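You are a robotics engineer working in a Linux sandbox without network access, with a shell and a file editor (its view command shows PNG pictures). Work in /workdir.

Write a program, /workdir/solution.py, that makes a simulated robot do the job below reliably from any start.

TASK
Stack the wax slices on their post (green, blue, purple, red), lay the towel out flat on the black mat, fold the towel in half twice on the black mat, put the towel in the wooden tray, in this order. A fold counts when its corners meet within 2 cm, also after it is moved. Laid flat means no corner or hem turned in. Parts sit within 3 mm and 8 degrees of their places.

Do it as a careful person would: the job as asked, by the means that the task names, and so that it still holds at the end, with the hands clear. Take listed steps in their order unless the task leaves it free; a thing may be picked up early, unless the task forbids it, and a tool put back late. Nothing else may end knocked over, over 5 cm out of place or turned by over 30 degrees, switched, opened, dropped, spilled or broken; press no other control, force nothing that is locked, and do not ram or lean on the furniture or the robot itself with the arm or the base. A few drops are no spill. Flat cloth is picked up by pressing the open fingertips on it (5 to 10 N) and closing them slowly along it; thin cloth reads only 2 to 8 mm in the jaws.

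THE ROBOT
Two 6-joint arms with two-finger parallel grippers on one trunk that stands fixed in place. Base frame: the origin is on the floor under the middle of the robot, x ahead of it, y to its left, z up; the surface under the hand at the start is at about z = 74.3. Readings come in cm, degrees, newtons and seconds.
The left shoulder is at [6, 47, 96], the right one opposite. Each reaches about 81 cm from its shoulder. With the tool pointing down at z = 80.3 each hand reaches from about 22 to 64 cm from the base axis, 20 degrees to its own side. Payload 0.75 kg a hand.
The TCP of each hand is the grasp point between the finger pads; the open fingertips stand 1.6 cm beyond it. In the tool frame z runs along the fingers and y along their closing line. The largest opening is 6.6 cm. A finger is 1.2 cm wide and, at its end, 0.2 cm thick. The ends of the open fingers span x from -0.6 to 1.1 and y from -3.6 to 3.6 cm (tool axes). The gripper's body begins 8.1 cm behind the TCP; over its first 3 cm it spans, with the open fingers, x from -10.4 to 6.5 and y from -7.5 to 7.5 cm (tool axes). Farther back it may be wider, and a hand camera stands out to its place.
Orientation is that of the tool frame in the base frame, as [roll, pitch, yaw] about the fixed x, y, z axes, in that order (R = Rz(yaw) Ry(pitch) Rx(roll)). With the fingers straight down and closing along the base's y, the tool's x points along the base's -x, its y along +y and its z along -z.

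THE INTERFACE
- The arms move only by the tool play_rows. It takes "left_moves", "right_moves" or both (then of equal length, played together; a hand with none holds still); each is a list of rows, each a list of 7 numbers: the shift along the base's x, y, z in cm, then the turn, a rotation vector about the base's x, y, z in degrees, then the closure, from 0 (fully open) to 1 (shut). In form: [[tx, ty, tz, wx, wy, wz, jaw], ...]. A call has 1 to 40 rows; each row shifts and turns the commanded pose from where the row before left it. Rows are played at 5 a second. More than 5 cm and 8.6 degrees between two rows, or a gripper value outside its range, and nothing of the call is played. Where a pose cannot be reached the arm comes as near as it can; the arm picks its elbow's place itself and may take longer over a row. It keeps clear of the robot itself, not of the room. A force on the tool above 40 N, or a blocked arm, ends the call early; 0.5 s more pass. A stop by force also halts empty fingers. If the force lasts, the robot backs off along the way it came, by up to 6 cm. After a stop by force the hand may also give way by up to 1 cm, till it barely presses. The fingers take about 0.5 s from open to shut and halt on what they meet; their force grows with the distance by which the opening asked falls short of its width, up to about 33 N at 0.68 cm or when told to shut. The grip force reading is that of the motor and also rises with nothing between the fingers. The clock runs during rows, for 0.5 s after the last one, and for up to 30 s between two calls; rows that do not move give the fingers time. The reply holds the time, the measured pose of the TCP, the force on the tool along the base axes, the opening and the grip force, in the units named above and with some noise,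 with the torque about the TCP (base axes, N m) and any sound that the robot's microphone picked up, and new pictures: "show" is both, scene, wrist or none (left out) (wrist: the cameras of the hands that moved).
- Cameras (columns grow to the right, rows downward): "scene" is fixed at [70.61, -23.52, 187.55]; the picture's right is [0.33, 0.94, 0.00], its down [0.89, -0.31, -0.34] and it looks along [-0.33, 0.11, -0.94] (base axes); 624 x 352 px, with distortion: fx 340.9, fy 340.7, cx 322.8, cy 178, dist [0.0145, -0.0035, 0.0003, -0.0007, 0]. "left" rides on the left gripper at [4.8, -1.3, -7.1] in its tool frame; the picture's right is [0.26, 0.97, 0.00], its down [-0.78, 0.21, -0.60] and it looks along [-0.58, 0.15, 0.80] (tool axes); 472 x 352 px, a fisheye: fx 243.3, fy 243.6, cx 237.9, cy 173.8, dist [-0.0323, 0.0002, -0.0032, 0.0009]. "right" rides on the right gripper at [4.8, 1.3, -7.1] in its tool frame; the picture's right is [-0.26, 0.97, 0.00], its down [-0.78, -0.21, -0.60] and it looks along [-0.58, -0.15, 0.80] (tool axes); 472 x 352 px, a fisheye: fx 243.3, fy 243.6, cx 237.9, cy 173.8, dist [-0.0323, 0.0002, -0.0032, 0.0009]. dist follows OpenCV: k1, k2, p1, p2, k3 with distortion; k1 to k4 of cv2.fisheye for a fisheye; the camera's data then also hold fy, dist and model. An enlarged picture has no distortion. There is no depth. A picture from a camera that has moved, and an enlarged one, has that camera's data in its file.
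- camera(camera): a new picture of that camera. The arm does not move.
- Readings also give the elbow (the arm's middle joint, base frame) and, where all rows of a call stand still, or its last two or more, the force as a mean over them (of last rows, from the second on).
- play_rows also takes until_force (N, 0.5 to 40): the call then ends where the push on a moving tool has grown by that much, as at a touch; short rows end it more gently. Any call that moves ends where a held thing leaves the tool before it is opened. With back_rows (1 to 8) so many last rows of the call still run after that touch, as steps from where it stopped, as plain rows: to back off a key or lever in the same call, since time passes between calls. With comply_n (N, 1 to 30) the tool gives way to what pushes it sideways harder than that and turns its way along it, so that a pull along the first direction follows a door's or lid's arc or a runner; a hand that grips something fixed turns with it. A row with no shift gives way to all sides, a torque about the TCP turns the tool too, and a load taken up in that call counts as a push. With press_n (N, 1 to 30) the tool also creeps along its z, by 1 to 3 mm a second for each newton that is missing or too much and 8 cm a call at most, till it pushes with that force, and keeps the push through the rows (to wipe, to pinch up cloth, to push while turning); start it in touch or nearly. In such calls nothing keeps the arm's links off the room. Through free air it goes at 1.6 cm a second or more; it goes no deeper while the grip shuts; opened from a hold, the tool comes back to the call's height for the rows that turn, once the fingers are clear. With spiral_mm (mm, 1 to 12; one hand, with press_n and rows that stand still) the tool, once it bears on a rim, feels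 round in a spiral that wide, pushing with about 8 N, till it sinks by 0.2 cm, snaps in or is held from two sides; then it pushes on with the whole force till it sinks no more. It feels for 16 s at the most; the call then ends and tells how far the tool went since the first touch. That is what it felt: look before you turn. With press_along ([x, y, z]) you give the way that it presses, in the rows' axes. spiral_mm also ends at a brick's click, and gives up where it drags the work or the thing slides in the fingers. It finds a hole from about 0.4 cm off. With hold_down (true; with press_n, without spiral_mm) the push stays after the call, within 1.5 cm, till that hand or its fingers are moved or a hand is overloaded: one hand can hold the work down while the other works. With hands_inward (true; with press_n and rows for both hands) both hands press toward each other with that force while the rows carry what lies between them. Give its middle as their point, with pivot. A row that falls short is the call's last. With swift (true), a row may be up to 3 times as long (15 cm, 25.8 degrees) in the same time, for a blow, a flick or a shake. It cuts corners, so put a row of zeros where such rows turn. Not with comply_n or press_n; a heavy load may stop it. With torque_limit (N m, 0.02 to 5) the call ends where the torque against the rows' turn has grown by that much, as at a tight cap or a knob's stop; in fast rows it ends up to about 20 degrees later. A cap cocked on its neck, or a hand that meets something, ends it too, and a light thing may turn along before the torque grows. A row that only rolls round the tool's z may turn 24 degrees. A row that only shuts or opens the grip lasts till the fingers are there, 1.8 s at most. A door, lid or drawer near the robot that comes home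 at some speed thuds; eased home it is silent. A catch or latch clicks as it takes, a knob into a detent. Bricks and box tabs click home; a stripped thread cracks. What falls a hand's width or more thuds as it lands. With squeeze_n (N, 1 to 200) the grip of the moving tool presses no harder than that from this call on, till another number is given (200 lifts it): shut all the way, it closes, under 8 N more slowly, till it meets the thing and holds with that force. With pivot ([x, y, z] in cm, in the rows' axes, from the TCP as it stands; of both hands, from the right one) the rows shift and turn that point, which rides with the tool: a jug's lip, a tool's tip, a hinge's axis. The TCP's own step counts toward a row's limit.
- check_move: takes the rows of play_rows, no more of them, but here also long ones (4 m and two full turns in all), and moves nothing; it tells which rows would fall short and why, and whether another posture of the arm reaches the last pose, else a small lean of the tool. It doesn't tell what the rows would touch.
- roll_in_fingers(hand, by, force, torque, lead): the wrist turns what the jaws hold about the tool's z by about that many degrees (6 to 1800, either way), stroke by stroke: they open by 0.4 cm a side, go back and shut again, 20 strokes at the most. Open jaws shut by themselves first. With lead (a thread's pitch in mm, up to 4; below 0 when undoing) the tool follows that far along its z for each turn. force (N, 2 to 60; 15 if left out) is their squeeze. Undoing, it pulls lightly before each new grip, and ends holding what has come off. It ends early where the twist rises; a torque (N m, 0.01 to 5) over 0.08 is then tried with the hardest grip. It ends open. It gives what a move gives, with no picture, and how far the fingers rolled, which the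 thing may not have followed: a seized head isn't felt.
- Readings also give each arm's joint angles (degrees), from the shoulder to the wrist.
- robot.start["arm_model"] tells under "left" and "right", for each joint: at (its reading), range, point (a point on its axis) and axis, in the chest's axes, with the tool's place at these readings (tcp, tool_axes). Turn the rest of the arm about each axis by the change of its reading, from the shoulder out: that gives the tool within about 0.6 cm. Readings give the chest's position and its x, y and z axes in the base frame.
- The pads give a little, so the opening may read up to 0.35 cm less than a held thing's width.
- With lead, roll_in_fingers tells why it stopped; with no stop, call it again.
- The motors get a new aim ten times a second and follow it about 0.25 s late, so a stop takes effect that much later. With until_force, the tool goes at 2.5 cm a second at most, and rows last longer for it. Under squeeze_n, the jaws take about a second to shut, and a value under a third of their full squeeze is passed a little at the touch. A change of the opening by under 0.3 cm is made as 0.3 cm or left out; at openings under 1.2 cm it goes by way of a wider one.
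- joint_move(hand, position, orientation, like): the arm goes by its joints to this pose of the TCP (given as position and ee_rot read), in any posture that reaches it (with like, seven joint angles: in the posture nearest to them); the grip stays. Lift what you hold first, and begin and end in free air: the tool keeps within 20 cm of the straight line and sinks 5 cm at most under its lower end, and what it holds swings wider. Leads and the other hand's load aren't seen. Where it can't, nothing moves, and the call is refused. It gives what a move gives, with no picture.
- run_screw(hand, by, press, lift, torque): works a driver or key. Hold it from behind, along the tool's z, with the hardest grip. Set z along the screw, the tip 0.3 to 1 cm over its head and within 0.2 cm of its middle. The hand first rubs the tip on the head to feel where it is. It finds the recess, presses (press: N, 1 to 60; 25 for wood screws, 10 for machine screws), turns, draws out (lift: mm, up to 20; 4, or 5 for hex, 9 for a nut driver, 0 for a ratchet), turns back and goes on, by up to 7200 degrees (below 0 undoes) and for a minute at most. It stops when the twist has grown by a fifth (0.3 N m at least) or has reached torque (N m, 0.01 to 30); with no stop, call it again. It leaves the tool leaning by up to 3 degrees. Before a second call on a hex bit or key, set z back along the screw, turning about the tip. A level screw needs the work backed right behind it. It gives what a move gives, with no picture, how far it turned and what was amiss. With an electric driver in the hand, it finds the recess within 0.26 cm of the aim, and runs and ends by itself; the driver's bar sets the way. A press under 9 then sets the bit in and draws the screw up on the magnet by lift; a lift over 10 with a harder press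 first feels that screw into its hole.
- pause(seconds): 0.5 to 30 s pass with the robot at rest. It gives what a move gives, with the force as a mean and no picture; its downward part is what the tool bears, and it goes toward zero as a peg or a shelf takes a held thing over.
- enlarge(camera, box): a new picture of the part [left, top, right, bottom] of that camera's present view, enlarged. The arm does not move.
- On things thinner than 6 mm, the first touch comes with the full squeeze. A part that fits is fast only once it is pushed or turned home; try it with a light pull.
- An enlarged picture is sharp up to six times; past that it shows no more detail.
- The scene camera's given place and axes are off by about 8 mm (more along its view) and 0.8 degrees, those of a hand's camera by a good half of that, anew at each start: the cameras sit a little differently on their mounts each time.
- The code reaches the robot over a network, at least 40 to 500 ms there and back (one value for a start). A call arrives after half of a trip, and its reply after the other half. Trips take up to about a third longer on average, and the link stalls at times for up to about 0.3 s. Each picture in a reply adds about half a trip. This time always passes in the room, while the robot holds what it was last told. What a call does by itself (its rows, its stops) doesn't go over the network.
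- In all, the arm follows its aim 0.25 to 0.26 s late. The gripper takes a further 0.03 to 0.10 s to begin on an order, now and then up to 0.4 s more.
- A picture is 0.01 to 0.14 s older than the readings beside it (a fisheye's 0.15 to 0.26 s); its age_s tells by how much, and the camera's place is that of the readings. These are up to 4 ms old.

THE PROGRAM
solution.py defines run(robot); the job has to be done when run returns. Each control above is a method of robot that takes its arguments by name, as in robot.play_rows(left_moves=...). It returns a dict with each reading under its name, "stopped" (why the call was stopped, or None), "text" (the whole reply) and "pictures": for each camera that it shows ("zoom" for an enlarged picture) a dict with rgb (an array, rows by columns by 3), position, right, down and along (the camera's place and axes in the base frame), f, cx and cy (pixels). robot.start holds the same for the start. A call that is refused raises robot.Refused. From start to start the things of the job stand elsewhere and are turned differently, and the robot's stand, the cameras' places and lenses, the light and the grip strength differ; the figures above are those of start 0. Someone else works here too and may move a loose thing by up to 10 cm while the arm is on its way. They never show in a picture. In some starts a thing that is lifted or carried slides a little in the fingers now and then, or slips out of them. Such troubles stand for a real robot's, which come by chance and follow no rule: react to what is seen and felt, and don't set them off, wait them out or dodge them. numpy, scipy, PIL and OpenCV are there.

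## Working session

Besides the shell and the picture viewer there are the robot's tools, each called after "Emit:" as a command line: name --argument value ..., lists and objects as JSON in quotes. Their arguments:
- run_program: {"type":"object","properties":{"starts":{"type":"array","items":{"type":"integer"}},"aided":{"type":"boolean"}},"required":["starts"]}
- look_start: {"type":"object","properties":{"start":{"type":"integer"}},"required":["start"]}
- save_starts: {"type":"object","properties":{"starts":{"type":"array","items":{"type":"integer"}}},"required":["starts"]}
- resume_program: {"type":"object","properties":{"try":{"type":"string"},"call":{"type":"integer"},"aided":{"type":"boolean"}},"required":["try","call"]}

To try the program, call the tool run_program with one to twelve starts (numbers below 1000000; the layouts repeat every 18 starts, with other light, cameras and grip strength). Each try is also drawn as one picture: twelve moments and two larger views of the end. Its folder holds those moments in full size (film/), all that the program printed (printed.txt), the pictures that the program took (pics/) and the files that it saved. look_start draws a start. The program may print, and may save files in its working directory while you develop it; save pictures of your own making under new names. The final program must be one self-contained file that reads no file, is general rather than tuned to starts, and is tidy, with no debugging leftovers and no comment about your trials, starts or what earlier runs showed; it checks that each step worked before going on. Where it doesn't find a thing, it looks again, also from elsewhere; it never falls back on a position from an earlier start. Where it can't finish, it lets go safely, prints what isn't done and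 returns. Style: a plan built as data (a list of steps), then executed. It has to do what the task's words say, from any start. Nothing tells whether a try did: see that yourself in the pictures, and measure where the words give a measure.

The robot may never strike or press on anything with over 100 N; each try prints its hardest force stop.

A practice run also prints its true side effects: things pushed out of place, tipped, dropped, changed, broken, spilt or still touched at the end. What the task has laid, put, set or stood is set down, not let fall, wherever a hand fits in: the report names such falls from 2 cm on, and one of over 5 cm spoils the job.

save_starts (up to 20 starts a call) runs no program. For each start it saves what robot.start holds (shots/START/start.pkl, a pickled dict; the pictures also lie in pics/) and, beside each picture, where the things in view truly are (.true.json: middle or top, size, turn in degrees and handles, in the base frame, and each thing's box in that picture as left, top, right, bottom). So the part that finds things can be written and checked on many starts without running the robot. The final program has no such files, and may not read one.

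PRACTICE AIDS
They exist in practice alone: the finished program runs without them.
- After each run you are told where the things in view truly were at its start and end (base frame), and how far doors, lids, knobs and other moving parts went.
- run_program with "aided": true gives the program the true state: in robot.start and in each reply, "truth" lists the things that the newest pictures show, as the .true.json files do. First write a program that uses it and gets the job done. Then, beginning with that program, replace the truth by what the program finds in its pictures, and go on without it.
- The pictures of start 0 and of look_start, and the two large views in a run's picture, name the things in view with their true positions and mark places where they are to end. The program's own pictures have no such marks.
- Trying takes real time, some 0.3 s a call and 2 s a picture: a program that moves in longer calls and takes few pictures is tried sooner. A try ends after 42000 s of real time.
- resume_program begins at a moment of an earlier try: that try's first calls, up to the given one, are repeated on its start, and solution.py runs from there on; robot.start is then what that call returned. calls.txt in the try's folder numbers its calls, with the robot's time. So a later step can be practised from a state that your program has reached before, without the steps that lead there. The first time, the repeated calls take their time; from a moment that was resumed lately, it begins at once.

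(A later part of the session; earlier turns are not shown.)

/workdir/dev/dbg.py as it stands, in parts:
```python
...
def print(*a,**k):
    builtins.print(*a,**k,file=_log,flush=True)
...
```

Emit:
run_program --starts '[120,121,122,123,124,125,126,127,128,129,130,131]'

```text
start 120: the program ran to its end; ended at 448 s after 316 calls; force stops 0; side effects: none; picture: runs/027_start120/film.png
truly, at the start (base frame, cm): stepped ring post middle [36.3, 28.0, 78.7], turned -175.0 degrees; wax ring slice middle [27.2, 33.0, 74.6], turned -53.0 degrees; wax ring slice middle [35.0, 47.9, 74.6], turned 92.0 degrees; wax ring slice middle [39.7, 42.5, 74.6], turned 22.0 degrees; wax ring slice middle [32.7, 37.5, 74.6], turned -105.0 degrees; towel middle [57.5, 39.6, 76.0], its own corners [[49.4, 48.9, 78.3], [50.0, 32.2, 79.6], [66.9, 30.7, 78.2], [66.2, 49.6, 74.7]], 37% lying open; black mat top [48.5, 0.0, 74.3], turned -90.0 degrees; wooden tray top [49.8, -36.2, 74.5], turned -94.0 degrees; washing tub middle [57.7, 39.6, 76.5], turned -86.0 degrees
truly, at the end (base frame, cm): stepped ring post middle [36.2, 28.2, 78.7], turned -176.0 degrees; wax ring slice middle [36.2, 28.2, 76.1], turned 9.0 degrees; wax ring slice middle [36.2, 28.2, 77.9], turned 57.0 degrees; wax ring slice middle [36.1, 28.2, 79.7], turned -4.0 degrees; wax ring slice middle [36.1, 28.2, 81.5], turned -138.0 degrees; towel middle [46.3, -37.2, 75.8], its own corners [[39.2, -29.6, 74.8], [39.4, -29.2, 75.3], [39.0, -28.4, 75.9], [39.0, -29.6, 76.5]], 28% lying open; black mat top [48.5, 0.0, 74.3], turned -90.0 degrees; wooden tray top [49.7, -36.9, 74.5], turned -93.0 degrees; wooden tray middle [49.7, -36.9, 75.2], turned -93.0 degrees; washing tub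 middle [57.7, 39.7, 76.5], turned -86.0 degrees
Done: find the black mat
Done: find the tray, the post and the towel
Done: stack the green slice
Done: stack the blue slice
Done: stack the purple slice
Done: stack the red slice
Done: lay the towel out flat
The corners at the left hand are 0.3 cm apart (0 hidden).
The corners at the right hand are 1.4 cm apart (0 hidden).
Done: fold the towel once
The corners at the left hand are 0.6 cm apart (2 hidden).
Done: fold the towel again
The corners at the right hand are 1.3 cm apart (2 hidden).
Done: put the towel in the tray
All steps are done.

start 121: the program ran to its end; ended at 8228 s after 3993 calls; force stops 2, the hardest at 49 N; side effects: none; picture: runs/027_start121/film.png
truly, at the start (base frame, cm): stepped ring post middle [32.4, 34.6, 78.7], turned -72.0 degrees; wax ring slice middle [27.8, 25.7, 74.6], turned 138.0 degrees; wax ring slice middle [40.7, 46.0, 74.6], turned 146.0 degrees; wax ring slice middle [41.9, 52.5, 74.6], turned -12.0 degrees; wax ring slice middle [26.1, 51.6, 74.6], turned -177.0 degrees; towel middle [60.7, 38.4, 76.0], its own corners [[57.9, 50.4, 78.3], [50.5, 35.3, 79.6], [64.9, 26.1, 78.2], [73.0, 43.2, 74.7]], 38% lying open; black mat top [48.5, 0.0, 74.3], turned -90.0 degrees; wooden tray top [42.2, -40.5, 74.5], turned -115.0 degrees; washing tub middle [60.8, 38.3, 76.5], turned -114.0 degrees
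truly, at the end (base frame, cm): stepped ring post middle [32.5, 34.7, 78.7], turned -72.0 degrees; wax ring slice middle [32.5, 34.7, 76.1], turned 158.0 degrees; wax ring slice middle [32.5, 34.7, 77.9], turned 111.0 degrees; wax ring slice middle [32.5, 34.7, 79.7], turned -41.0 degrees; wax ring slice middle [32.5, 34.7, 81.5], turned 138.0 degrees; towel middle [43.9, -3.5, 74.6], its own corners [[57.4, 15.4, 75.2], [30.6, 11.6, 75.2], [30.7, -21.3, 74.8], [58.3, -20.2, 75.3]], 100% lying open; black mat top [48.5, 0.0, 74.3], turned -90.0 degrees; wooden tray top [41.5, -42.0, 74.5], turned -114.0 degrees; wooden tray middle [41.5, -42.0, 75.2], turned -114.0 degrees; red tape gun middle [44.9, 83.5, 76.9], turned 10.0 degrees
are 3.0 cm apart (0 hidden).
The corners at the right hand are 1.6 cm apart (0 hidden).
Not yet: fold the towel once
Done: lay the towel out flat
The corners at the left hand are 0.6 cm apart (0 hidden).
The corners at the right hand are 1.6 cm apart (0 hidden).
Done: fold the towel once
Not yet: fold the towel again
The corners at the left hand are 0.6 cm apart (0 hidden).
The corners at the right hand are 0.8 cm apart (0 hidden).
Not yet: fold the towel again
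The corners at the left hand are 0.7 cm apart (0 hidden).
The corners at the right hand are 0.4 cm apart (0 hidden).
The corners at the left hand are 1.8 cm apart (0 hidden).
Done: fold the towel again
The corners at the right hand are 3.4 cm apart (0 hidden).
Not yet: put the towel in the tray
Done: lay the towel out flat
The corners at the left hand are 0.6 cm apart (1 hidden).
The corners at the right hand are 1.7 cm apart (0 hidden).
Done: fold the towel once
The corners at the left hand are 3.9 cm apart (0 hidden).
Not yet: fold the towel again
Not yet: lay the towel out flat
Done: lay the towel out flat
The corners at the left hand are 4.0 cm apart (0 hidden).
The corners at the right hand are 1.5 cm apart (0 hidden).
Not yet: fold the towel once
Done: lay the towel out flat
The corners at the left hand are 1.7 cm apart (0 hidden).
The corners at the right hand are 2.3 cm apart (0 hidden).
Not yet: fold the towel once
Done: lay the towel out flat
The corners at the left hand are 2.4 cm apart (0 hidden).
The corners at the right hand are 1.4 cm apart (0 hidden).
Not yet: fold the towel once
Not yet: lay the towel out flat
Done: lay the towel out flat
The corners at the left hand are 2.0 cm apart (0 hidden).
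The corners at the right hand are 2.1 cm apart (0 hidden).
Not yet: fold the towel once
Done: lay the towel out flat
The corners at the left hand are 1.4 cm apart (0 hidden).
The corners at the right hand are 1.5 cm apart (0 hidden).
Done: fold the towel once
Not yet: fold the towel again
The corners at the left hand are 2.0 cm apart (0 hidden).
The corners at the right hand are 0.3 cm apart (0 hidden).
Done: lay the towel out flat
The corners at the left hand are 0.5 cm apart (0 hidden).
The corners at the right hand are 1.4 cm apart (0 hidden).
Done: fold the towel once
The corners at the left hand are 4.1 cm apart (0 hidden).
Not yet: fold the towel again
Not yet: lay the towel out flat
Not done: lay the towel out flat, fold the towel once, fold the towel again, put the towel in the tray

start 122: the program ran to its end; ended at 1526 s after 971 calls; force stops 0; side effects: none; picture: runs/027_start122/film.png
truly, at the start (base frame, cm): stepped ring post middle [30.1, 27.7, 78.7], turned -84.0 degrees; wax ring slice middle [36.7, 51.0, 74.6], turned 111.0 degrees; wax ring slice middle [32.5, 42.2, 74.6], turned -163.0 degrees; wax ring slice middle [28.0, 36.3, 74.6], turned -120.0 degrees; wax ring slice middle [40.9, 40.5, 74.6], turned 52.0 degrees; towel middle [61.8, 37.5, 76.0], its own corners [[52.5, 45.6, 78.3], [55.4, 29.1, 79.6], [72.5, 30.1, 78.2], [69.0, 48.7, 74.7]], 38% lying open; black mat top [48.5, 0.0, 74.3], turned -90.0 degrees; wooden tray top [39.5, -39.7, 74.5], turned -97.0 degrees; washing tub middle [62.0, 37.6, 76.5], turned -78.0 degrees
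truly, at the end (base frame, cm): stepped ring post middle [30.2, 27.7, 78.7], turned -85.0 degrees; wax ring slice middle [30.1, 27.7, 76.1], turned 65.0 degrees; wax ring slice middle [30.2, 27.7, 77.9], turned 165.0 degrees; wax ring slice middle [30.2, 27.7, 79.7], turned -177.0 degrees; wax ring slice middle [30.2, 27.7, 81.5], turned 19.0 degrees; towel middle [37.4, -40.3, 75.8], its own corners [[30.8, -32.1, 76.9], [31.4, -31.5, 76.2], [30.9, -31.9, 75.4], [30.7, -31.9, 74.8]], 26% lying open; black mat top [48.5, 0.0, 74.3], turned -90.0 degrees; wooden tray top [39.5, -40.0, 74.5], turned -97.0 degrees; wooden tray middle [39.5, -40.0, 75.2], turned -97.0 degrees
Done: find the black mat
Done: find the tray, the post and the towel
Done: stack the green slice
Done: stack the blue slice
Done: stack the purple slice
Done: stack the red slice
Done: lay the towel out flat
The corners at the left hand are 1.1 cm apart (0 hidden).
The corners at the right hand are 1.9 cm apart (0 hidden).
Done: fold the towel once
The corners at the left hand are 1.9 cm apart (0 hidden).
Not yet: fold the towel again
Done: lay the towel out flat
The corners at the left hand are 0.7 cm apart (1 hidden).
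The corners at the right hand are 1.3 cm apart (0 hidden).
Done: fold the towel once
The corners at the left hand are 2.4 cm apart (0 hidden).
Not yet: fold the towel again
Done: lay the towel out flat
The corners at the left hand are 0.6 cm apart (1 hidden).
The corners at the right hand are 1.8 cm apart (0 hidden).
Done: fold the towel once
The corners at the left hand are 1.5 cm apart (2 hidden).
Done: fold the towel again
The corners at the right hand are 1.6 cm apart (2 hidden).
Not yet: put the towel in the tray
Done: lay the towel out flat
The corners at the left hand are 0.5 cm apart (0 hidden).
The corners at the right hand are 1.4 cm apart (0 hidden).
Done: fold the towel once
The corners at the left hand are 1.2 cm apart (0 hidden).
Done: fold the towel again
The corners at the right hand are 0.8 cm apart (1 hidden).
Done: put the towel in the tray
All steps are done.

start 123: the program ran to its end; ended at 701 s after 404 calls; force stops 0; side effects: none; picture: runs/027_start123/film.png
truly, at the start (base frame, cm): stepped ring post middle [35.1, 34.9, 78.7], turned -65.0 degrees; wax ring slice middle [43.6, 48.1, 74.6], turned 179.0 degrees; wax ring slice middle [26.7, 52.5, 74.6], turned 118.0 degrees; wax ring slice middle [36.7, 44.1, 74.6], turned -74.0 degrees; wax ring slice middle [33.7, 52.2, 74.6], turned 143.0 degrees; towel middle [59.0, 37.6, 76.0], its own corners [[52.7, 48.1, 78.3], [50.3, 31.5, 79.6], [66.8, 27.1, 78.2], [69.3, 45.9, 74.7]], 37% lying open; black mat top [48.5, 0.0, 74.3], turned -90.0 degrees; wooden tray top [49.9, -40.8, 74.5], turned -81.0 degrees; washing tub middle [59.2, 37.5, 76.5], turned -96.0 degrees
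truly, at the end (base frame, cm): stepped ring post middle [35.2, 34.8, 78.7], turned -65.0 degrees; wax ring slice middle [35.2, 34.8, 76.1], turned 152.0 degrees; wax ring slice middle [35.3, 34.8, 77.9], turned 83.0 degrees; wax ring slice middle [35.2, 34.8, 79.7], turned -95.0 degrees; wax ring slice middle [35.3, 34.8, 81.5], turned 112.0 degrees; towel middle [48.0, -41.9, 75.8], its own corners [[40.1, -35.0, 74.8], [40.0, -34.6, 75.3], [39.9, -34.2, 75.9], [39.8, -35.2, 76.6]], 27% lying open; black mat top [48.5, 0.0, 74.3], turned -90.0 degrees; wooden tray top [50.0, -41.2, 74.5], turned -80.0 degrees; wooden tray middle [50.0, -41.2, 75.2], turned -80.0 degrees; red tape gun middle [44.9, 83.5, 76.9], turned 10.0 degrees
Done: find the black mat
Done: find the tray, the post and the towel
Done: stack the green slice
Done: stack the blue slice
Done: stack the purple slice
Done: stack the red slice
Done: lay the towel out flat
The corners at the left hand are 0.0 cm apart (1 hidden).
The corners at the right hand are 1.5 cm apart (0 hidden).
Done: fold the towel once
The corners at the left hand are 0.3 cm apart (2 hidden).
Done: fold the towel again
The corners at the right hand are 1.1 cm apart (2 hidden).
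Done: put the towel in the tray
All steps are done.

start 124: the program ran to its end; ended at 744 s after 387 calls; force stops 0; side effects: none; picture: runs/027_start124/film.png
truly, at the start (base frame, cm): stepped ring post middle [35.2, 14.2, 78.7], turned -106.0 degrees; wax ring slice middle [30.7, 31.8, 74.6], turned 166.0 degrees; wax ring slice middle [37.5, 30.2, 74.6], turned -95.0 degrees; wax ring slice middle [36.8, 23.6, 74.6], turned 153.0 degrees; wax ring slice middle [29.4, 23.0, 74.6], turned -16.0 degrees; towel middle [62.5, 21.4, 76.0], its own corners [[54.7, 30.8, 78.3], [54.8, 14.1, 79.6], [71.7, 12.2, 78.2], [71.5, 31.1, 74.7]], 38% lying open; black mat top [48.5, -15.0, 74.3], turned -90.0 degrees; wooden tray top [41.1, -54.2, 74.5], turned -84.0 degrees; washing tub middle [62.7, 21.4, 76.5], turned -88.0 degrees
truly, at the end (base frame, cm): stepped ring post middle [35.4, 13.9, 78.7], turned -106.0 degrees; wax ring slice middle [35.4, 13.9, 76.1], turned 147.0 degrees; wax ring slice middle [35.3, 13.9, 77.9], turned -115.0 degrees; wax ring slice middle [35.4, 13.9, 79.7], turned 124.0 degrees; wax ring slice middle [35.3, 13.9, 81.5], turned -79.0 degrees; towel middle [41.2, -54.4, 75.8], its own corners [[34.2, -47.1, 74.8], [33.6, -47.1, 75.3], [33.6, -45.7, 75.7], [33.6, -47.1, 76.5]], 28% lying open; black mat top [48.5, -15.0, 74.3], turned -90.0 degrees; wooden tray top [41.2, -54.5, 74.5], turned -84.0 degrees; wooden tray middle [41.2, -54.5, 75.2], turned -84.0 degrees; red tape gun middle [44.9, 68.5, 76.9], turned 10.0 degrees
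truly, parts that move: white carton right bottom flap turns from 90 (shut) to 0 (open) degrees: -0 at the start, -0 to -0 on the way, -0 at the end; white carton back bottom flap turns from 90 (shut) to 0 (open) degrees: 0 at the start, 0 to 0 on the way, 0 at the end; white carton right wall turns from 90 (shut) to 0 (open) degrees: 2 at the start, 2 to 2 on the way, 2 at the end
Done: find the black mat
Done: find the tray, the post and the towel
Done: stack the green slice
Done: stack the blue slice
Done: stack the purple slice
Done: stack the red slice
Done: lay the towel out flat
The corners at the left hand are 1.0 cm apart (1 hidden).
The corners at the right hand are 2.1 cm apart (0 hidden).
Not yet: fold the towel once
Done: lay the towel out flat
The corners at the left hand are 1.0 cm apart (1 hidden).
The corners at the right hand are 1.6 cm apart (0 hidden).
Done: fold the towel once
The corners at the left hand are 1.0 cm apart (2 hidden).
Done: fold the towel again
The corners at the right hand are 1.5 cm apart (2 hidden).
Done: put the towel in the tray
All steps are done.

start 125: the program ran to its end; ended at 581 s after 317 calls; force stops 0; side effects: none; picture: runs/027_start125/film.png
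truly, at the start (base frame, cm): stepped ring post middle [32.5, 19.4, 78.7], turned -94.0 degrees; wax ring slice middle [38.4, 30.3, 74.6], turned -107.0 degrees; wax ring slice middle [29.6, 42.2, 74.6], turned -106.0 degrees; wax ring slice middle [32.3, 26.9, 74.6], turned -93.0 degrees; wax ring slice middle [31.4, 33.5, 74.6], turned 43.0 degrees; towel middle [60.5, 28.3, 76.0], its own corners [[52.1, 37.2, 78.3], [53.3, 20.5, 79.6], [70.3, 19.8, 78.2], [68.8, 38.6, 74.7]], 38% lying open; black mat top [48.5, -10.0, 74.3], turned -90.0 degrees; wooden tray top [46.2, -49.3, 74.5], turned -79.0 degrees; washing tub middle [60.7, 28.3, 76.5], turned -84.0 degrees
truly, at the end (base frame, cm): stepped ring post middle [32.6, 19.4, 78.7], turned -95.0 degrees; wax ring slice middle [32.5, 19.5, 76.1], turned -120.0 degrees; wax ring slice middle [32.5, 19.5, 77.9], turned -143.0 degrees; wax ring slice middle [32.5, 19.5, 79.7], turned 140.0 degrees; wax ring slice middle [32.6, 19.4, 81.5], turned 45.0 degrees; towel middle [45.1, -50.2, 75.7], its own corners [[37.2, -43.0, 74.8], [37.4, -42.8, 75.3], [37.2, -41.9, 76.0], [37.3, -43.1, 76.6]], 27% lying open; black mat top [48.5, -10.0, 74.3], turned -90.0 degrees; wooden tray top [46.3, -49.6, 74.5], turned -79.0 degrees; wooden tray middle [46.3, -49.6, 75.2], turned -79.0 degrees; red tape gun middle [44.9, 73.5, 76.9], turned 10.0 degrees
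truly, parts that move: white carton right bottom flap turns from 90 (shut) to 0 (open) degrees: -0 at the start, -0 to -0 on the way, -0 at the end
Done: find the black mat
Done: find the tray, the post and the towel
Done: stack the green slice
Done: stack the blue slice
Done: stack the purple slice
Not yet: stack the red slice
Done: stack the red slice
Done: lay the towel out flat
The corners at the left hand are 1.0 cm apart (1 hidden).
The corners at the right hand are 1.6 cm apart (0 hidden).
Done: fold the towel once
The corners at the left hand are 1.4 cm apart (1 hidden).
Done: fold the towel again
The corners at the right hand are 1.2 cm apart (1 hidden).
Done: put the towel in the tray
All steps are done.

start 126: the program ran to its end; ended at 455 s after 330 calls; force stops 1, the hardest at 43 N; side effects: none; picture: runs/027_start126/film.png
truly, at the start (base frame, cm): stepped ring post middle [26.9, 22.3, 78.7], turned 158.0 degrees; wax ring slice middle [36.7, 22.1, 74.6], turned -35.0 degrees; wax ring slice middle [36.1, 31.9, 74.6], turned -65.0 degrees; wax ring slice middle [40.1, 39.3, 74.6], turned 171.0 degrees; wax ring slice middle [28.0, 38.2, 74.6], turned -97.0 degrees; towel middle [58.0, 34.2, 76.0], its own corners [[52.7, 45.3, 78.3], [48.8, 29.0, 79.6], [64.9, 23.2, 78.2], [69.0, 41.7, 74.7]], 38% lying open; black mat top [48.5, -5.0, 74.3], turned -90.0 degrees; wooden tray top [48.5, -46.0, 74.5], turned -98.0 degrees; washing tub middle [58.2, 34.2, 76.5], turned -101.0 degrees
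truly, at the end (base frame, cm): stepped ring post middle [27.0, 22.3, 78.7], turned 158.0 degrees; wax ring slice middle [27.0, 22.3, 76.1], turned -62.0 degrees; wax ring slice middle [26.9, 22.3, 77.9], turned -91.0 degrees; wax ring slice middle [27.0, 22.3, 79.7], turned 136.0 degrees; wax ring slice middle [26.9, 22.3, 81.5], turned -125.0 degrees; towel middle [45.4, -46.4, 75.8], its own corners [[38.4, -38.3, 75.2], [39.4, -37.1, 74.8], [39.0, -38.7, 76.8], [38.8, -37.8, 75.5]], 26% lying open; black mat top [48.5, -5.0, 74.3], turned -90.0 degrees; wooden tray top [48.5, -46.1, 74.5], turned -98.0 degrees; wooden tray middle [48.5, -46.1, 75.2], turned -98.0 degrees; red tape gun middle [44.9, 78.5, 76.9], turned 10.0 degrees
Done: find the black mat
Done: find the tray, the post and the towel
Done: stack the green slice
Done: stack the blue slice
Done: stack the purple slice
Done: stack the red slice
Done: lay the towel out flat
The corners at the left hand are 0.0 cm apart (1 hidden).
The corners at the right hand are 1.8 cm apart (0 hidden).
Done: fold the towel once
Not yet: fold the towel again
The corners at the left hand are 0.7 cm apart (0 hidden).
The corners at the right hand are 1.3 cm apart (0 hidden).
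The corners at the left hand are 1.6 cm apart (0 hidden).
Done: fold the towel again
The corners at the right hand are 1.7 cm apart (0 hidden).
Done: put the towel in the tray
All steps are done.

start 127: the program ran to its end; ended at 616 s after 393 calls; force stops 0; side effects: none; picture: runs/027_start127/film.png
truly, at the start (base frame, cm): stepped ring post middle [40.6, 28.2, 78.7], turned 93.0 degrees; wax ring slice middle [38.7, 52.4, 74.6], turned 159.0 degrees; wax ring slice middle [34.0, 38.8, 74.6], turned -140.0 degrees; wax ring slice middle [35.9, 46.5, 74.6], turned 55.0 degrees; wax ring slice middle [42.6, 42.0, 74.6], turned 164.0 degrees; towel middle [65.2, 38.6, 76.0], its own corners [[54.7, 45.0, 78.3], [60.4, 29.2, 79.6], [77.0, 33.1, 78.2], [70.4, 50.8, 74.7]], 38% lying open; black mat top [53.5, 0.0, 74.3], turned -90.0 degrees; wooden tray top [47.7, -40.9, 74.5], turned -100.0 degrees; washing tub middle [65.4, 38.7, 76.5], turned -68.0 degrees
truly, at the end (base frame, cm): stepped ring post middle [40.7, 28.2, 78.7], turned 93.0 degrees; wax ring slice middle [40.7, 28.2, 76.1], turned 121.0 degrees; wax ring slice middle [40.7, 28.2, 77.9], turned -165.0 degrees; wax ring slice middle [40.7, 28.2, 79.7], turned 21.0 degrees; wax ring slice middle [40.6, 28.2, 81.5], turned 141.0 degrees; towel middle [44.5, -40.8, 75.8], its own corners [[38.4, -32.2, 74.8], [38.5, -32.2, 75.4], [38.8, -31.0, 75.7], [38.4, -32.2, 76.6]], 27% lying open; black mat top [53.5, 0.0, 74.3], turned -90.0 degrees; wooden tray top [47.7, -41.1, 74.5], turned -100.0 degrees; wooden tray middle [47.7, -41.1, 75.2], turned -100.0 degrees; red tape gun middle [49.9, 83.5, 76.9], turned 10.0 degrees
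Done: find the black mat
Done: find the tray, the post and the towel
Done: stack the green slice
Done: stack the blue slice
Done: stack the purple slice
Done: stack the red slice
Done: lay the towel out flat
The corners at the left hand are 0.9 cm apart (0 hidden).
The corners at the right hand are 1.9 cm apart (0 hidden).
Not yet: fold the towel once
Done: lay the towel out flat
The corners at the left hand are 0.0 cm apart (1 hidden).
The corners at the right hand are 1.7 cm apart (0 hidden).
Done: fold the towel once
The corners at the left hand are 1.1 cm apart (0 hidden).
Done: fold the towel again
The corners at the right hand are 1.4 cm apart (2 hidden).
Done: put the towel in the tray
All steps are done.

start 128: the program ran to its end; ended at 7214 s after 3982 calls; force stops 0; side effects: none; picture: runs/027_start128/film.png
truly, at the start (base frame, cm): stepped ring post middle [38.9, 26.3, 78.7], turned 0.0 degrees; wax ring slice middle [45.3, 42.4, 74.6], turned 171.0 degrees; wax ring slice middle [39.1, 48.8, 74.6], turned 129.0 degrees; wax ring slice middle [30.4, 25.7, 74.6], turned -126.0 degrees; wax ring slice middle [39.8, 34.8, 74.6], turned 164.0 degrees; towel middle [62.5, 30.8, 76.0], its own corners [[55.5, 40.9, 78.3], [54.2, 24.2, 79.6], [70.9, 20.9, 78.2], [72.3, 39.8, 74.7]], 38% lying open; black mat top [53.5, -5.0, 74.3], turned -90.0 degrees; wooden tray top [50.4, -45.8, 74.5], turned -95.0 degrees; washing tub middle [62.7, 30.8, 76.5], turned -93.0 degrees
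truly, at the end (base frame, cm): stepped ring post middle [38.7, 26.3, 78.7], turned 0.0 degrees; wax ring slice middle [38.7, 26.3, 76.1], turned 146.0 degrees; wax ring slice middle [38.7, 26.3, 77.9], turned 94.0 degrees; wax ring slice middle [38.8, 26.3, 79.7], turned -148.0 degrees; wax ring slice middle [38.8, 26.3, 81.5], turned 74.0 degrees; towel middle [47.4, -48.4, 75.7], its own corners [[40.7, -39.6, 74.8], [41.1, -39.6, 75.4], [41.8, -38.6, 75.9], [41.0, -40.1, 76.9]], 27% lying open; black mat top [53.5, -5.0, 74.3], turned -90.0 degrees; wooden tray top [50.3, -48.3, 74.5], turned -95.0 degrees; wooden tray middle [50.3, -48.3, 75.2], turned -95.0 degrees; red tape gun middle [49.9, 78.5, 76.9], turned 10.0 degrees
art (0 hidden).
The corners at the right hand are 0.9 cm apart (0 hidden).
Done: fold the towel once
The corners at the left hand are 2.4 cm apart (0 hidden).
Not yet: fold the towel again
Done: lay the towel out flat
The corners at the left hand are 0.0 cm apart (1 hidden).
The corners at the right hand are 0.8 cm apart (0 hidden).
Done: fold the towel once
The corners at the left hand are 1.8 cm apart (1 hidden).
Not yet: fold the towel again
Not yet: lay the towel out flat
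Done: lay the towel out flat
The corners at the left hand are 0.9 cm apart (0 hidden).
The corners at the right hand are 0.9 cm apart (0 hidden).
Done: fold the towel once
The corners at the left hand are 2.1 cm apart (0 hidden).
Not yet: fold the towel again
Done: lay the towel out flat
The corners at the left hand are 0.0 cm apart (1 hidden).
The corners at the right hand are 1.3 cm apart (0 hidden).
Done: fold the towel once
The corners at the left hand are 1.9 cm apart (0 hidden).
Not yet: fold the towel again
Done: lay the towel out flat
The corners at the left hand are 1.2 cm apart (0 hidden).
The corners at the right hand are 1.3 cm apart (0 hidden).
Done: fold the towel once
The corners at the left hand are 3.0 cm apart (1 hidden).
Not yet: fold the towel again
Done: lay the towel out flat
The corners at the left hand are 0.5 cm apart (0 hidden).
The corners at the right hand are 0.8 cm apart (0 hidden).
Done: fold the towel once
The corners at the left hand are 2.0 cm apart (0 hidden).
Not yet: fold the towel again
Done: lay the towel out flat
The corners at the left hand are 0.4 cm apart (0 hidden).
The corners at the right hand are 1.9 cm apart (0 hidden).
Done: fold the towel once
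The corners at the left hand are 1.2 cm apart (0 hidden).
Done: fold the towel again
The corners at the right hand are 1.8 cm apart (1 hidden).
Not yet: put the towel in the tray
Done: lay the towel out flat
The corners at the left hand are 0.6 cm apart (0 hidden).
The corners at the right hand are 1.2 cm apart (0 hidden).
Done: fold the towel once
The corners at the left hand are 3.1 cm apart (0 hidden).
Not yet: fold the towel again
Done: lay the towel out flat
The corners at the left hand are 0.4 cm apart (0 hidden).
The corners at the right hand are 1.5 cm apart (0 hidden).
Done: fold the towel once
The corners at the left hand are 0.7 cm apart (1 hidden).
Done: fold the towel again
The corners at the right hand are 1.8 cm apart (0 hidden).
Done: put the towel in the tray
All steps are done.

start 129: the program ran to its end; ended at 1594 s after 1056 calls; force stops 1, the hardest at 40 N; side effects: none; picture: runs/027_start129/film.png
truly, at the start (base frame, cm): stepped ring post middle [32.0, 20.3, 78.7], turned -123.0 degrees; wax ring slice middle [38.8, 35.0, 74.6], turned -143.0 degrees; wax ring slice middle [27.4, 40.8, 74.6], turned -116.0 degrees; wax ring slice middle [30.6, 34.8, 74.6], turned -62.0 degrees; wax ring slice middle [34.6, 29.0, 74.6], turned 113.0 degrees; towel middle [55.2, 28.1, 76.0], its own corners [[49.0, 38.8, 78.3], [46.4, 22.2, 79.6], [62.8, 17.6, 78.2], [65.6, 36.4, 74.7]], 38% lying open; black mat top [48.5, -10.0, 74.3], turned -90.0 degrees; wooden tray top [40.7, -48.4, 74.5], turned -76.0 degrees; washing tub middle [55.4, 28.1, 76.5], turned -97.0 degrees; red tape gun middle [44.9, 73.5, 76.9], turned 10.0 degrees
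truly, at the end (base frame, cm): stepped ring post middle [31.8, 20.5, 78.7], turned -123.0 degrees; wax ring slice middle [31.8, 20.5, 76.1], turned -167.0 degrees; wax ring slice middle [31.9, 20.5, 77.9], turned -148.0 degrees; wax ring slice middle [31.8, 20.5, 79.7], turned -83.0 degrees; wax ring slice middle [31.9, 20.5, 81.5], turned 88.0 degrees; towel middle [43.0, -47.8, 75.8], its own corners [[34.0, -40.7, 76.1], [34.4, -42.3, 76.7], [34.1, -42.1, 75.0], [34.4, -42.1, 75.6]], 27% lying open; black mat top [48.5, -10.0, 74.3], turned -90.0 degrees; wooden tray top [40.9, -48.6, 74.5], turned -76.0 degrees; wooden tray middle [40.9, -48.6, 75.2], turned -76.0 degrees; red tape gun middle [44.9, 73.5, 76.9], turned 10.0 degrees
Done: find the black mat
Done: find the tray, the post and the towel
Done: stack the green slice
Done: stack the blue slice
Done: stack the purple slice
Done: stack the red slice
Done: lay the towel out flat
The corners at the left hand are 0.6 cm apart (0 hidden).
The corners at the right hand are 1.1 cm apart (0 hidden).
Done: fold the towel once
The corners at the left hand are 2.7 cm apart (1 hidden).
Not yet: fold the towel again
Done: lay the towel out flat
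The corners at the left hand are 0.6 cm apart (1 hidden).
The corners at the right hand are 1.1 cm apart (0 hidden).
Done: fold the towel once
The corners at the left hand are 2.6 cm apart (1 hidden).
Not yet: fold the towel again
Done: lay the towel out flat
The corners at the left hand are 0.7 cm apart (0 hidden).
The corners at the right hand are 1.3 cm apart (0 hidden).
Done: fold the towel once
Not yet: fold the towel again
The corners at the left hand are 1.2 cm apart (0 hidden).
The corners at the right hand are 0.9 cm apart (1 hidden).
Not yet: fold the towel again
The corners at the left hand are 2.6 cm apart (0 hidden).
The corners at the right hand are 1.7 cm apart (0 hidden).
Done: lay the towel out flat
The corners at the left hand are 0.4 cm apart (0 hidden).
The corners at the right hand are 1.7 cm apart (0 hidden).
Done: fold the towel once
The corners at the left hand are 1.7 cm apart (2 hidden).
Not yet: fold the towel again
Done: lay the towel out flat
The corners at the left hand are 0.8 cm apart (0 hidden).
The corners at the right hand are 2.0 cm apart (0 hidden).
Not yet: fold the towel once
Done: lay the towel out flat
The corners at the left hand are 0.3 cm apart (0 hidden).
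The corners at the right hand are 1.2 cm apart (0 hidden).
Done: fold the towel once
The corners at the left hand are 1.1 cm apart (1 hidden).
Done: fold the towel again
The corners at the right hand are 1.7 cm apart (1 hidden).
Done: put the towel in the tray
All steps are done.

start 130: the program ran to its end; ended at 1022 s after 583 calls; force stops 0; side effects: none; picture: runs/027_start130/film.png
truly, at the start (base frame, cm): stepped ring post middle [40.0, 40.4, 78.7], turned -20.0 degrees; wax ring slice middle [43.8, 26.2, 74.6], turned 172.0 degrees; wax ring slice middle [38.8, 30.9, 74.6], turned 81.0 degrees; wax ring slice middle [45.0, 51.4, 74.6], turned 156.0 degrees; wax ring slice middle [36.3, 51.6, 74.6], turned -17.0 degrees; towel middle [61.9, 37.8, 76.0], its own corners [[57.5, 49.3, 78.3], [52.3, 33.4, 79.6], [67.8, 26.2, 78.2], [73.5, 44.3, 74.7]], 38% lying open; black mat top [53.5, 0.0, 74.3], turned -90.0 degrees; wooden tray top [46.9, -40.7, 74.5], turned -82.0 degrees; washing tub middle [62.1, 37.8, 76.5], turned -106.0 degrees
truly, at the end (base frame, cm): stepped ring post middle [40.4, 40.1, 78.7], turned -19.0 degrees; wax ring slice middle [40.4, 40.2, 76.1], turned -173.0 degrees; wax ring slice middle [40.4, 40.1, 77.9], turned 111.0 degrees; wax ring slice middle [40.5, 40.1, 79.7], turned 138.0 degrees; wax ring slice middle [40.4, 40.2, 81.5], turned -36.0 degrees; towel middle [44.7, -41.7, 75.7], its own corners [[36.4, -35.0, 76.7], [37.1, -33.6, 75.9], [37.1, -34.6, 75.4], [36.5, -34.8, 74.8]], 27% lying open; black mat top [53.5, 0.0, 74.3], turned -90.0 degrees; wooden tray top [46.9, -40.9, 74.5], turned -82.0 degrees; wooden tray middle [46.9, -40.9, 75.2], turned -82.0 degrees; red tape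 gun middle [49.9, 83.5, 76.9], turned 10.0 degrees
Done: find the black mat
Done: find the tray, the post and the towel
Done: stack the green slice
Not yet: stack the blue slice
Done: stack the blue slice
Done: stack the purple slice
Done: stack the red slice
Done: lay the towel out flat
The corners at the left hand are 0.4 cm apart (0 hidden).
The corners at the right hand are 2.0 cm apart (0 hidden).
Not yet: fold the towel once
Done: lay the towel out flat
The corners at the left hand are 0.0 cm apart (1 hidden).
The corners at the right hand are 1.7 cm apart (0 hidden).
Done: fold the towel once
The corners at the left hand are 1.8 cm apart (1 hidden).
Not yet: fold the towel again
Done: lay the towel out flat
The corners at the left hand are 0.4 cm apart (0 hidden).
The corners at the right hand are 1.5 cm apart (0 hidden).
Done: fold the towel once
The corners at the left hand are 0.9 cm apart (1 hidden).
Done: fold the towel again
The corners at the right hand are 1.7 cm apart (1 hidden).
Done: put the towel in the tray
All steps are done.

start 131: the program ran to its end; ended at 2196 s after 1297 calls; force stops 0; side effects: none; picture: runs/027_start131/film.png
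truly, at the start (base frame, cm): stepped ring post middle [41.0, 26.3, 78.7], turned -98.0 degrees; wax ring slice middle [41.2, 39.4, 74.6], turned 124.0 degrees; wax ring slice middle [35.3, 46.8, 74.6], turned -45.0 degrees; wax ring slice middle [32.5, 24.1, 74.6], turned -74.0 degrees; wax ring slice middle [34.5, 34.7, 74.6], turned -5.0 degrees; towel middle [61.3, 33.6, 76.0], its own corners [[52.9, 42.6, 78.3], [54.1, 25.9, 79.6], [71.1, 25.1, 78.2], [69.7, 44.0, 74.7]], 38% lying open; black mat top [53.5, -5.0, 74.3], turned -90.0 degrees; wooden tray top [45.5, -45.1, 74.5], turned -105.0 degrees; washing tub middle [61.5, 33.7, 76.5], turned -84.0 degrees; red tape gun middle [49.9, 78.5, 76.9], turned 10.0 degrees
truly, at the end (base frame, cm): stepped ring post middle [41.4, 26.2, 78.7], turned -97.0 degrees; wax ring slice middle [41.4, 26.2, 76.1], turned 106.0 degrees; wax ring slice middle [41.4, 26.2, 77.9], turned -75.0 degrees; wax ring slice middle [41.4, 26.2, 79.7], turned 44.0 degrees; wax ring slice middle [41.4, 26.1, 81.5], turned -43.0 degrees; towel middle [42.4, -45.3, 75.7], its own corners [[37.4, -35.9, 77.0], [37.7, -35.5, 76.2], [37.4, -35.8, 75.4], [37.3, -35.8, 74.8]], 26% lying open; black mat top [53.5, -5.0, 74.3], turned -90.0 degrees; wooden tray top [45.5, -45.4, 74.5], turned -105.0 degrees; wooden tray middle [45.5, -45.4, 75.2], turned -105.0 degrees; red tape gun middle [49.9, 78.5, 76.9], turned 10.0 degrees
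Done: find the black mat
Done: find the tray, the post and the towel
Done: stack the green slice
Done: stack the blue slice
Done: stack the purple slice
Done: stack the red slice
Done: lay the towel out flat
The corners at the left hand are 0.0 cm apart (1 hidden).
The corners at the right hand are 1.4 cm apart (0 hidden).
Done: fold the towel once
The corners at the left hand are 1.9 cm apart (0 hidden).
Not yet: fold the towel again
Done: lay the towel out flat
The corners at the left hand are 4.5 cm apart (1 hidden).
The corners at the right hand are 2.2 cm apart (0 hidden).
Not yet: fold the towel once
Done: lay the towel out flat
The corners at the left hand are 1.0 cm apart (0 hidden).
The corners at the right hand are 1.7 cm apart (0 hidden).
Done: fold the towel once
Not yet: fold the towel again
The corners at the left hand are 1.2 cm apart (0 hidden).
The corners at the right hand are 1.0 cm apart (0 hidden).
Not yet: fold the towel again
The corners at the left hand are 2.0 cm apart (0 hidden).
The corners at the right hand are 1.8 cm apart (0 hidden).
Done: lay the towel out flat
The corners at the left hand are 0.6 cm apart (1 hidden).
The corners at the right hand are 1.8 cm apart (0 hidden).
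Done: fold the towel once
Not yet: fold the towel again
The corners at the left hand are 0.0 cm apart (1 hidden).
The corners at the right hand are 1.3 cm apart (0 hidden).
The corners at the left hand are 3.2 cm apart (0 hidden).
Not yet: fold the towel again
Done: lay the towel out flat
The corners at the left hand are 2.7 cm apart (0 hidden).
The corners at the right hand are 1.6 cm apart (0 hidden).
Not yet: fold the towel once
Done: lay the towel out flat
The corners at the left hand are 0.5 cm apart (0 hidden).
The corners at the right hand are 1.4 cm apart (0 hidden).
Done: fold the towel once
The corners at the left hand are 1.9 cm apart (1 hidden).
Not yet: fold the towel again
Done: lay the towel out flat
The corners at the left hand are 0.3 cm apart (0 hidden).
The corners at the right hand are 1.6 cm apart (0 hidden).
Done: fold the towel once
The corners at the left hand are 1.1 cm apart (1 hidden).
Done: fold the towel again
The corners at the right hand are 0.5 cm apart (1 hidden).
Done: put the towel in the tray
All steps are done.
```

```bash
cd /workdir/runs; ls 027_start121 | head; ls 027_start121/pics | wc -l; for s in 121 128; do echo == $s; python3 - <<EOF
import re
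t=open('027_start$s/printed.txt').read()
t=re.sub(r'The corners at the (\w)\w+ hand are ([\d.]+) cm apart \((\d) hidden\)\.\n',r'\1\2h\3 ',t)
t=t.replace('Done: lay the towel out flat\n','\nFLAT ').replace('Not yet: lay the towel out flat\n','\nnoflat ').replace('Done: fold the towel once\n','F1 | ').replace('Not yet: fold the towel once\n','f1x | ').replace('Done: fold the towel again\n','F2 | ').replace('Not yet: fold the towel again\n','f2x | ').replace('Not yet: put the towel in the tray\n','trayx | ')
print(t)
EOF
done
```

```text
calls.txt
film
film.png
pics
printed.txt
solution.py
2490
== 121
Done: find the black mat
Done: find the tray, the post and the towel
Done: stack the green slice
Done: stack the blue slice
Done: stack the purple slice
Done: stack the red slice

FLAT l0.3h0 r1.6h0 F1 | f2x | l0.4h0 r0.8h0 f2x | l0.8h0 r0.5h0 l2.4h1 f2x | 
FLAT l1.7h0 r1.6h0 F1 | f2x | l1.5h0 r0.3h0 l1.5h0 F2 | r2.7h0 trayx | 
FLAT l2.5h0 r2.1h0 f1x | 
FLAT l1.0h1 r1.7h0 F1 | f2x | 
FLAT l0.0h1 r2.1h0 f1x | 
FLAT l1.6h0 r1.3h0 F1 | l1.0h1 F2 | r1.8h2 trayx | 
FLAT l0.9h1 r1.4h0 F1 | l1.3h1 F2 | r1.9h0 trayx | 
FLAT l0.7h0 r1.2h0 F1 | l2.2h1 f2x | 
FLAT l0.3h0 r0.8h0 F1 | l2.3h1 f2x | 
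FLAT l0.5h0 r1.3h0 F1 | l1.9h1 f2x | 
FLAT l3.0h0 r1.6h0 f1x | 
FLAT l0.6h0 r1.6h0 F1 | f2x | l0.6h0 r0.8h0 f2x | l0.7h0 r0.4h0 l1.8h0 F2 | r3.4h0 trayx | 
FLAT l0.6h1 r1.7h0 F1 | l3.9h0 f2x | 
noflat 
FLAT l4.0h0 r1.5h0 f1x | 
FLAT l1.7h0 r2.3h0 f1x | 
FLAT l2.4h0 r1.4h0 f1x | 
noflat 
FLAT l2.0h0 r2.1h0 f1x | 
FLAT l1.4h0 r1.5h0 F1 | f2x | l2.0h0 r0.3h0 
FLAT l0.5h0 r1.4h0 F1 | l4.1h0 f2x | 
noflat Not done: lay the towel out flat, fold the towel once, fold the towel again, put the towel in the tray

== 128
Done: find the black mat
Done: find the tray, the post and the towel
Done: stack the green slice
Done: stack the blue slice
Not yet: stack the purple slice
Done: stack the purple slice
Done: stack the red slice

FLAT l0.6h0 r1.3h0 F1 | l2.3h0 f2x | 
FLAT l0.7h0 r1.3h0 F1 | l1.9h0 f2x | 
FLAT l0.4h0 r1.3h0 F1 | l1.2h0 F2 | r1.9h1 trayx | 
FLAT l0.7h0 r1.0h0 F1 | l1.5h1 F2 | r1.9h0 trayx | 
FLAT l0.9h0 r1.5h0 F1 | l2.4h0 f2x | 
FLAT l1.1h1 r1.8h0 F1 | f2x | l0.6h1 r0.9h0 l1.6h1 F2 | r2.2h1 trayx | 
FLAT l1.0h0 r0.9h0 F1 | l1.8h1 f2x | 
FLAT l0.7h0 r1.1h0 F1 | l2.1h0 f2x | 
FLAT l0.8h0 r0.8h0 F1 | l2.3h0 f2x | 
FLAT l1.1h0 r1.2h0 F1 | l4.3h0 f2x | 
FLAT l0.7h0 r1.1h0 F1 | l2.4h0 f2x | 
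FLAT l0.0h1 r2.2h0 f1x | 
FLAT l0.8h0 r0.9h0 F1 | l2.4h0 f2x | 
FLAT l0.0h1 r0.8h0 F1 | l1.8h1 f2x | 
noflat 
FLAT l0.9h0 r0.9h0 F1 | l2.1h0 f2x | 
FLAT l0.0h1 r1.3h0 F1 | l1.9h0 f2x | 
FLAT l1.2h0 r1.3h0 F1 | l3.0h1 f2x | 
FLAT l0.5h0 r0.8h0 F1 | l2.0h0 f2x | 
FLAT l0.4h0 r1.9h0 F1 | l1.2h0 F2 | r1.8h1 trayx | 
FLAT l0.6h0 r1.2h0 F1 | l3.1h0 f2x | 
FLAT l0.4h0 r1.5h0 F1 | l0.7h1 F2 | r1.8h0 Done: put the towel in the tray
All steps are done.
```

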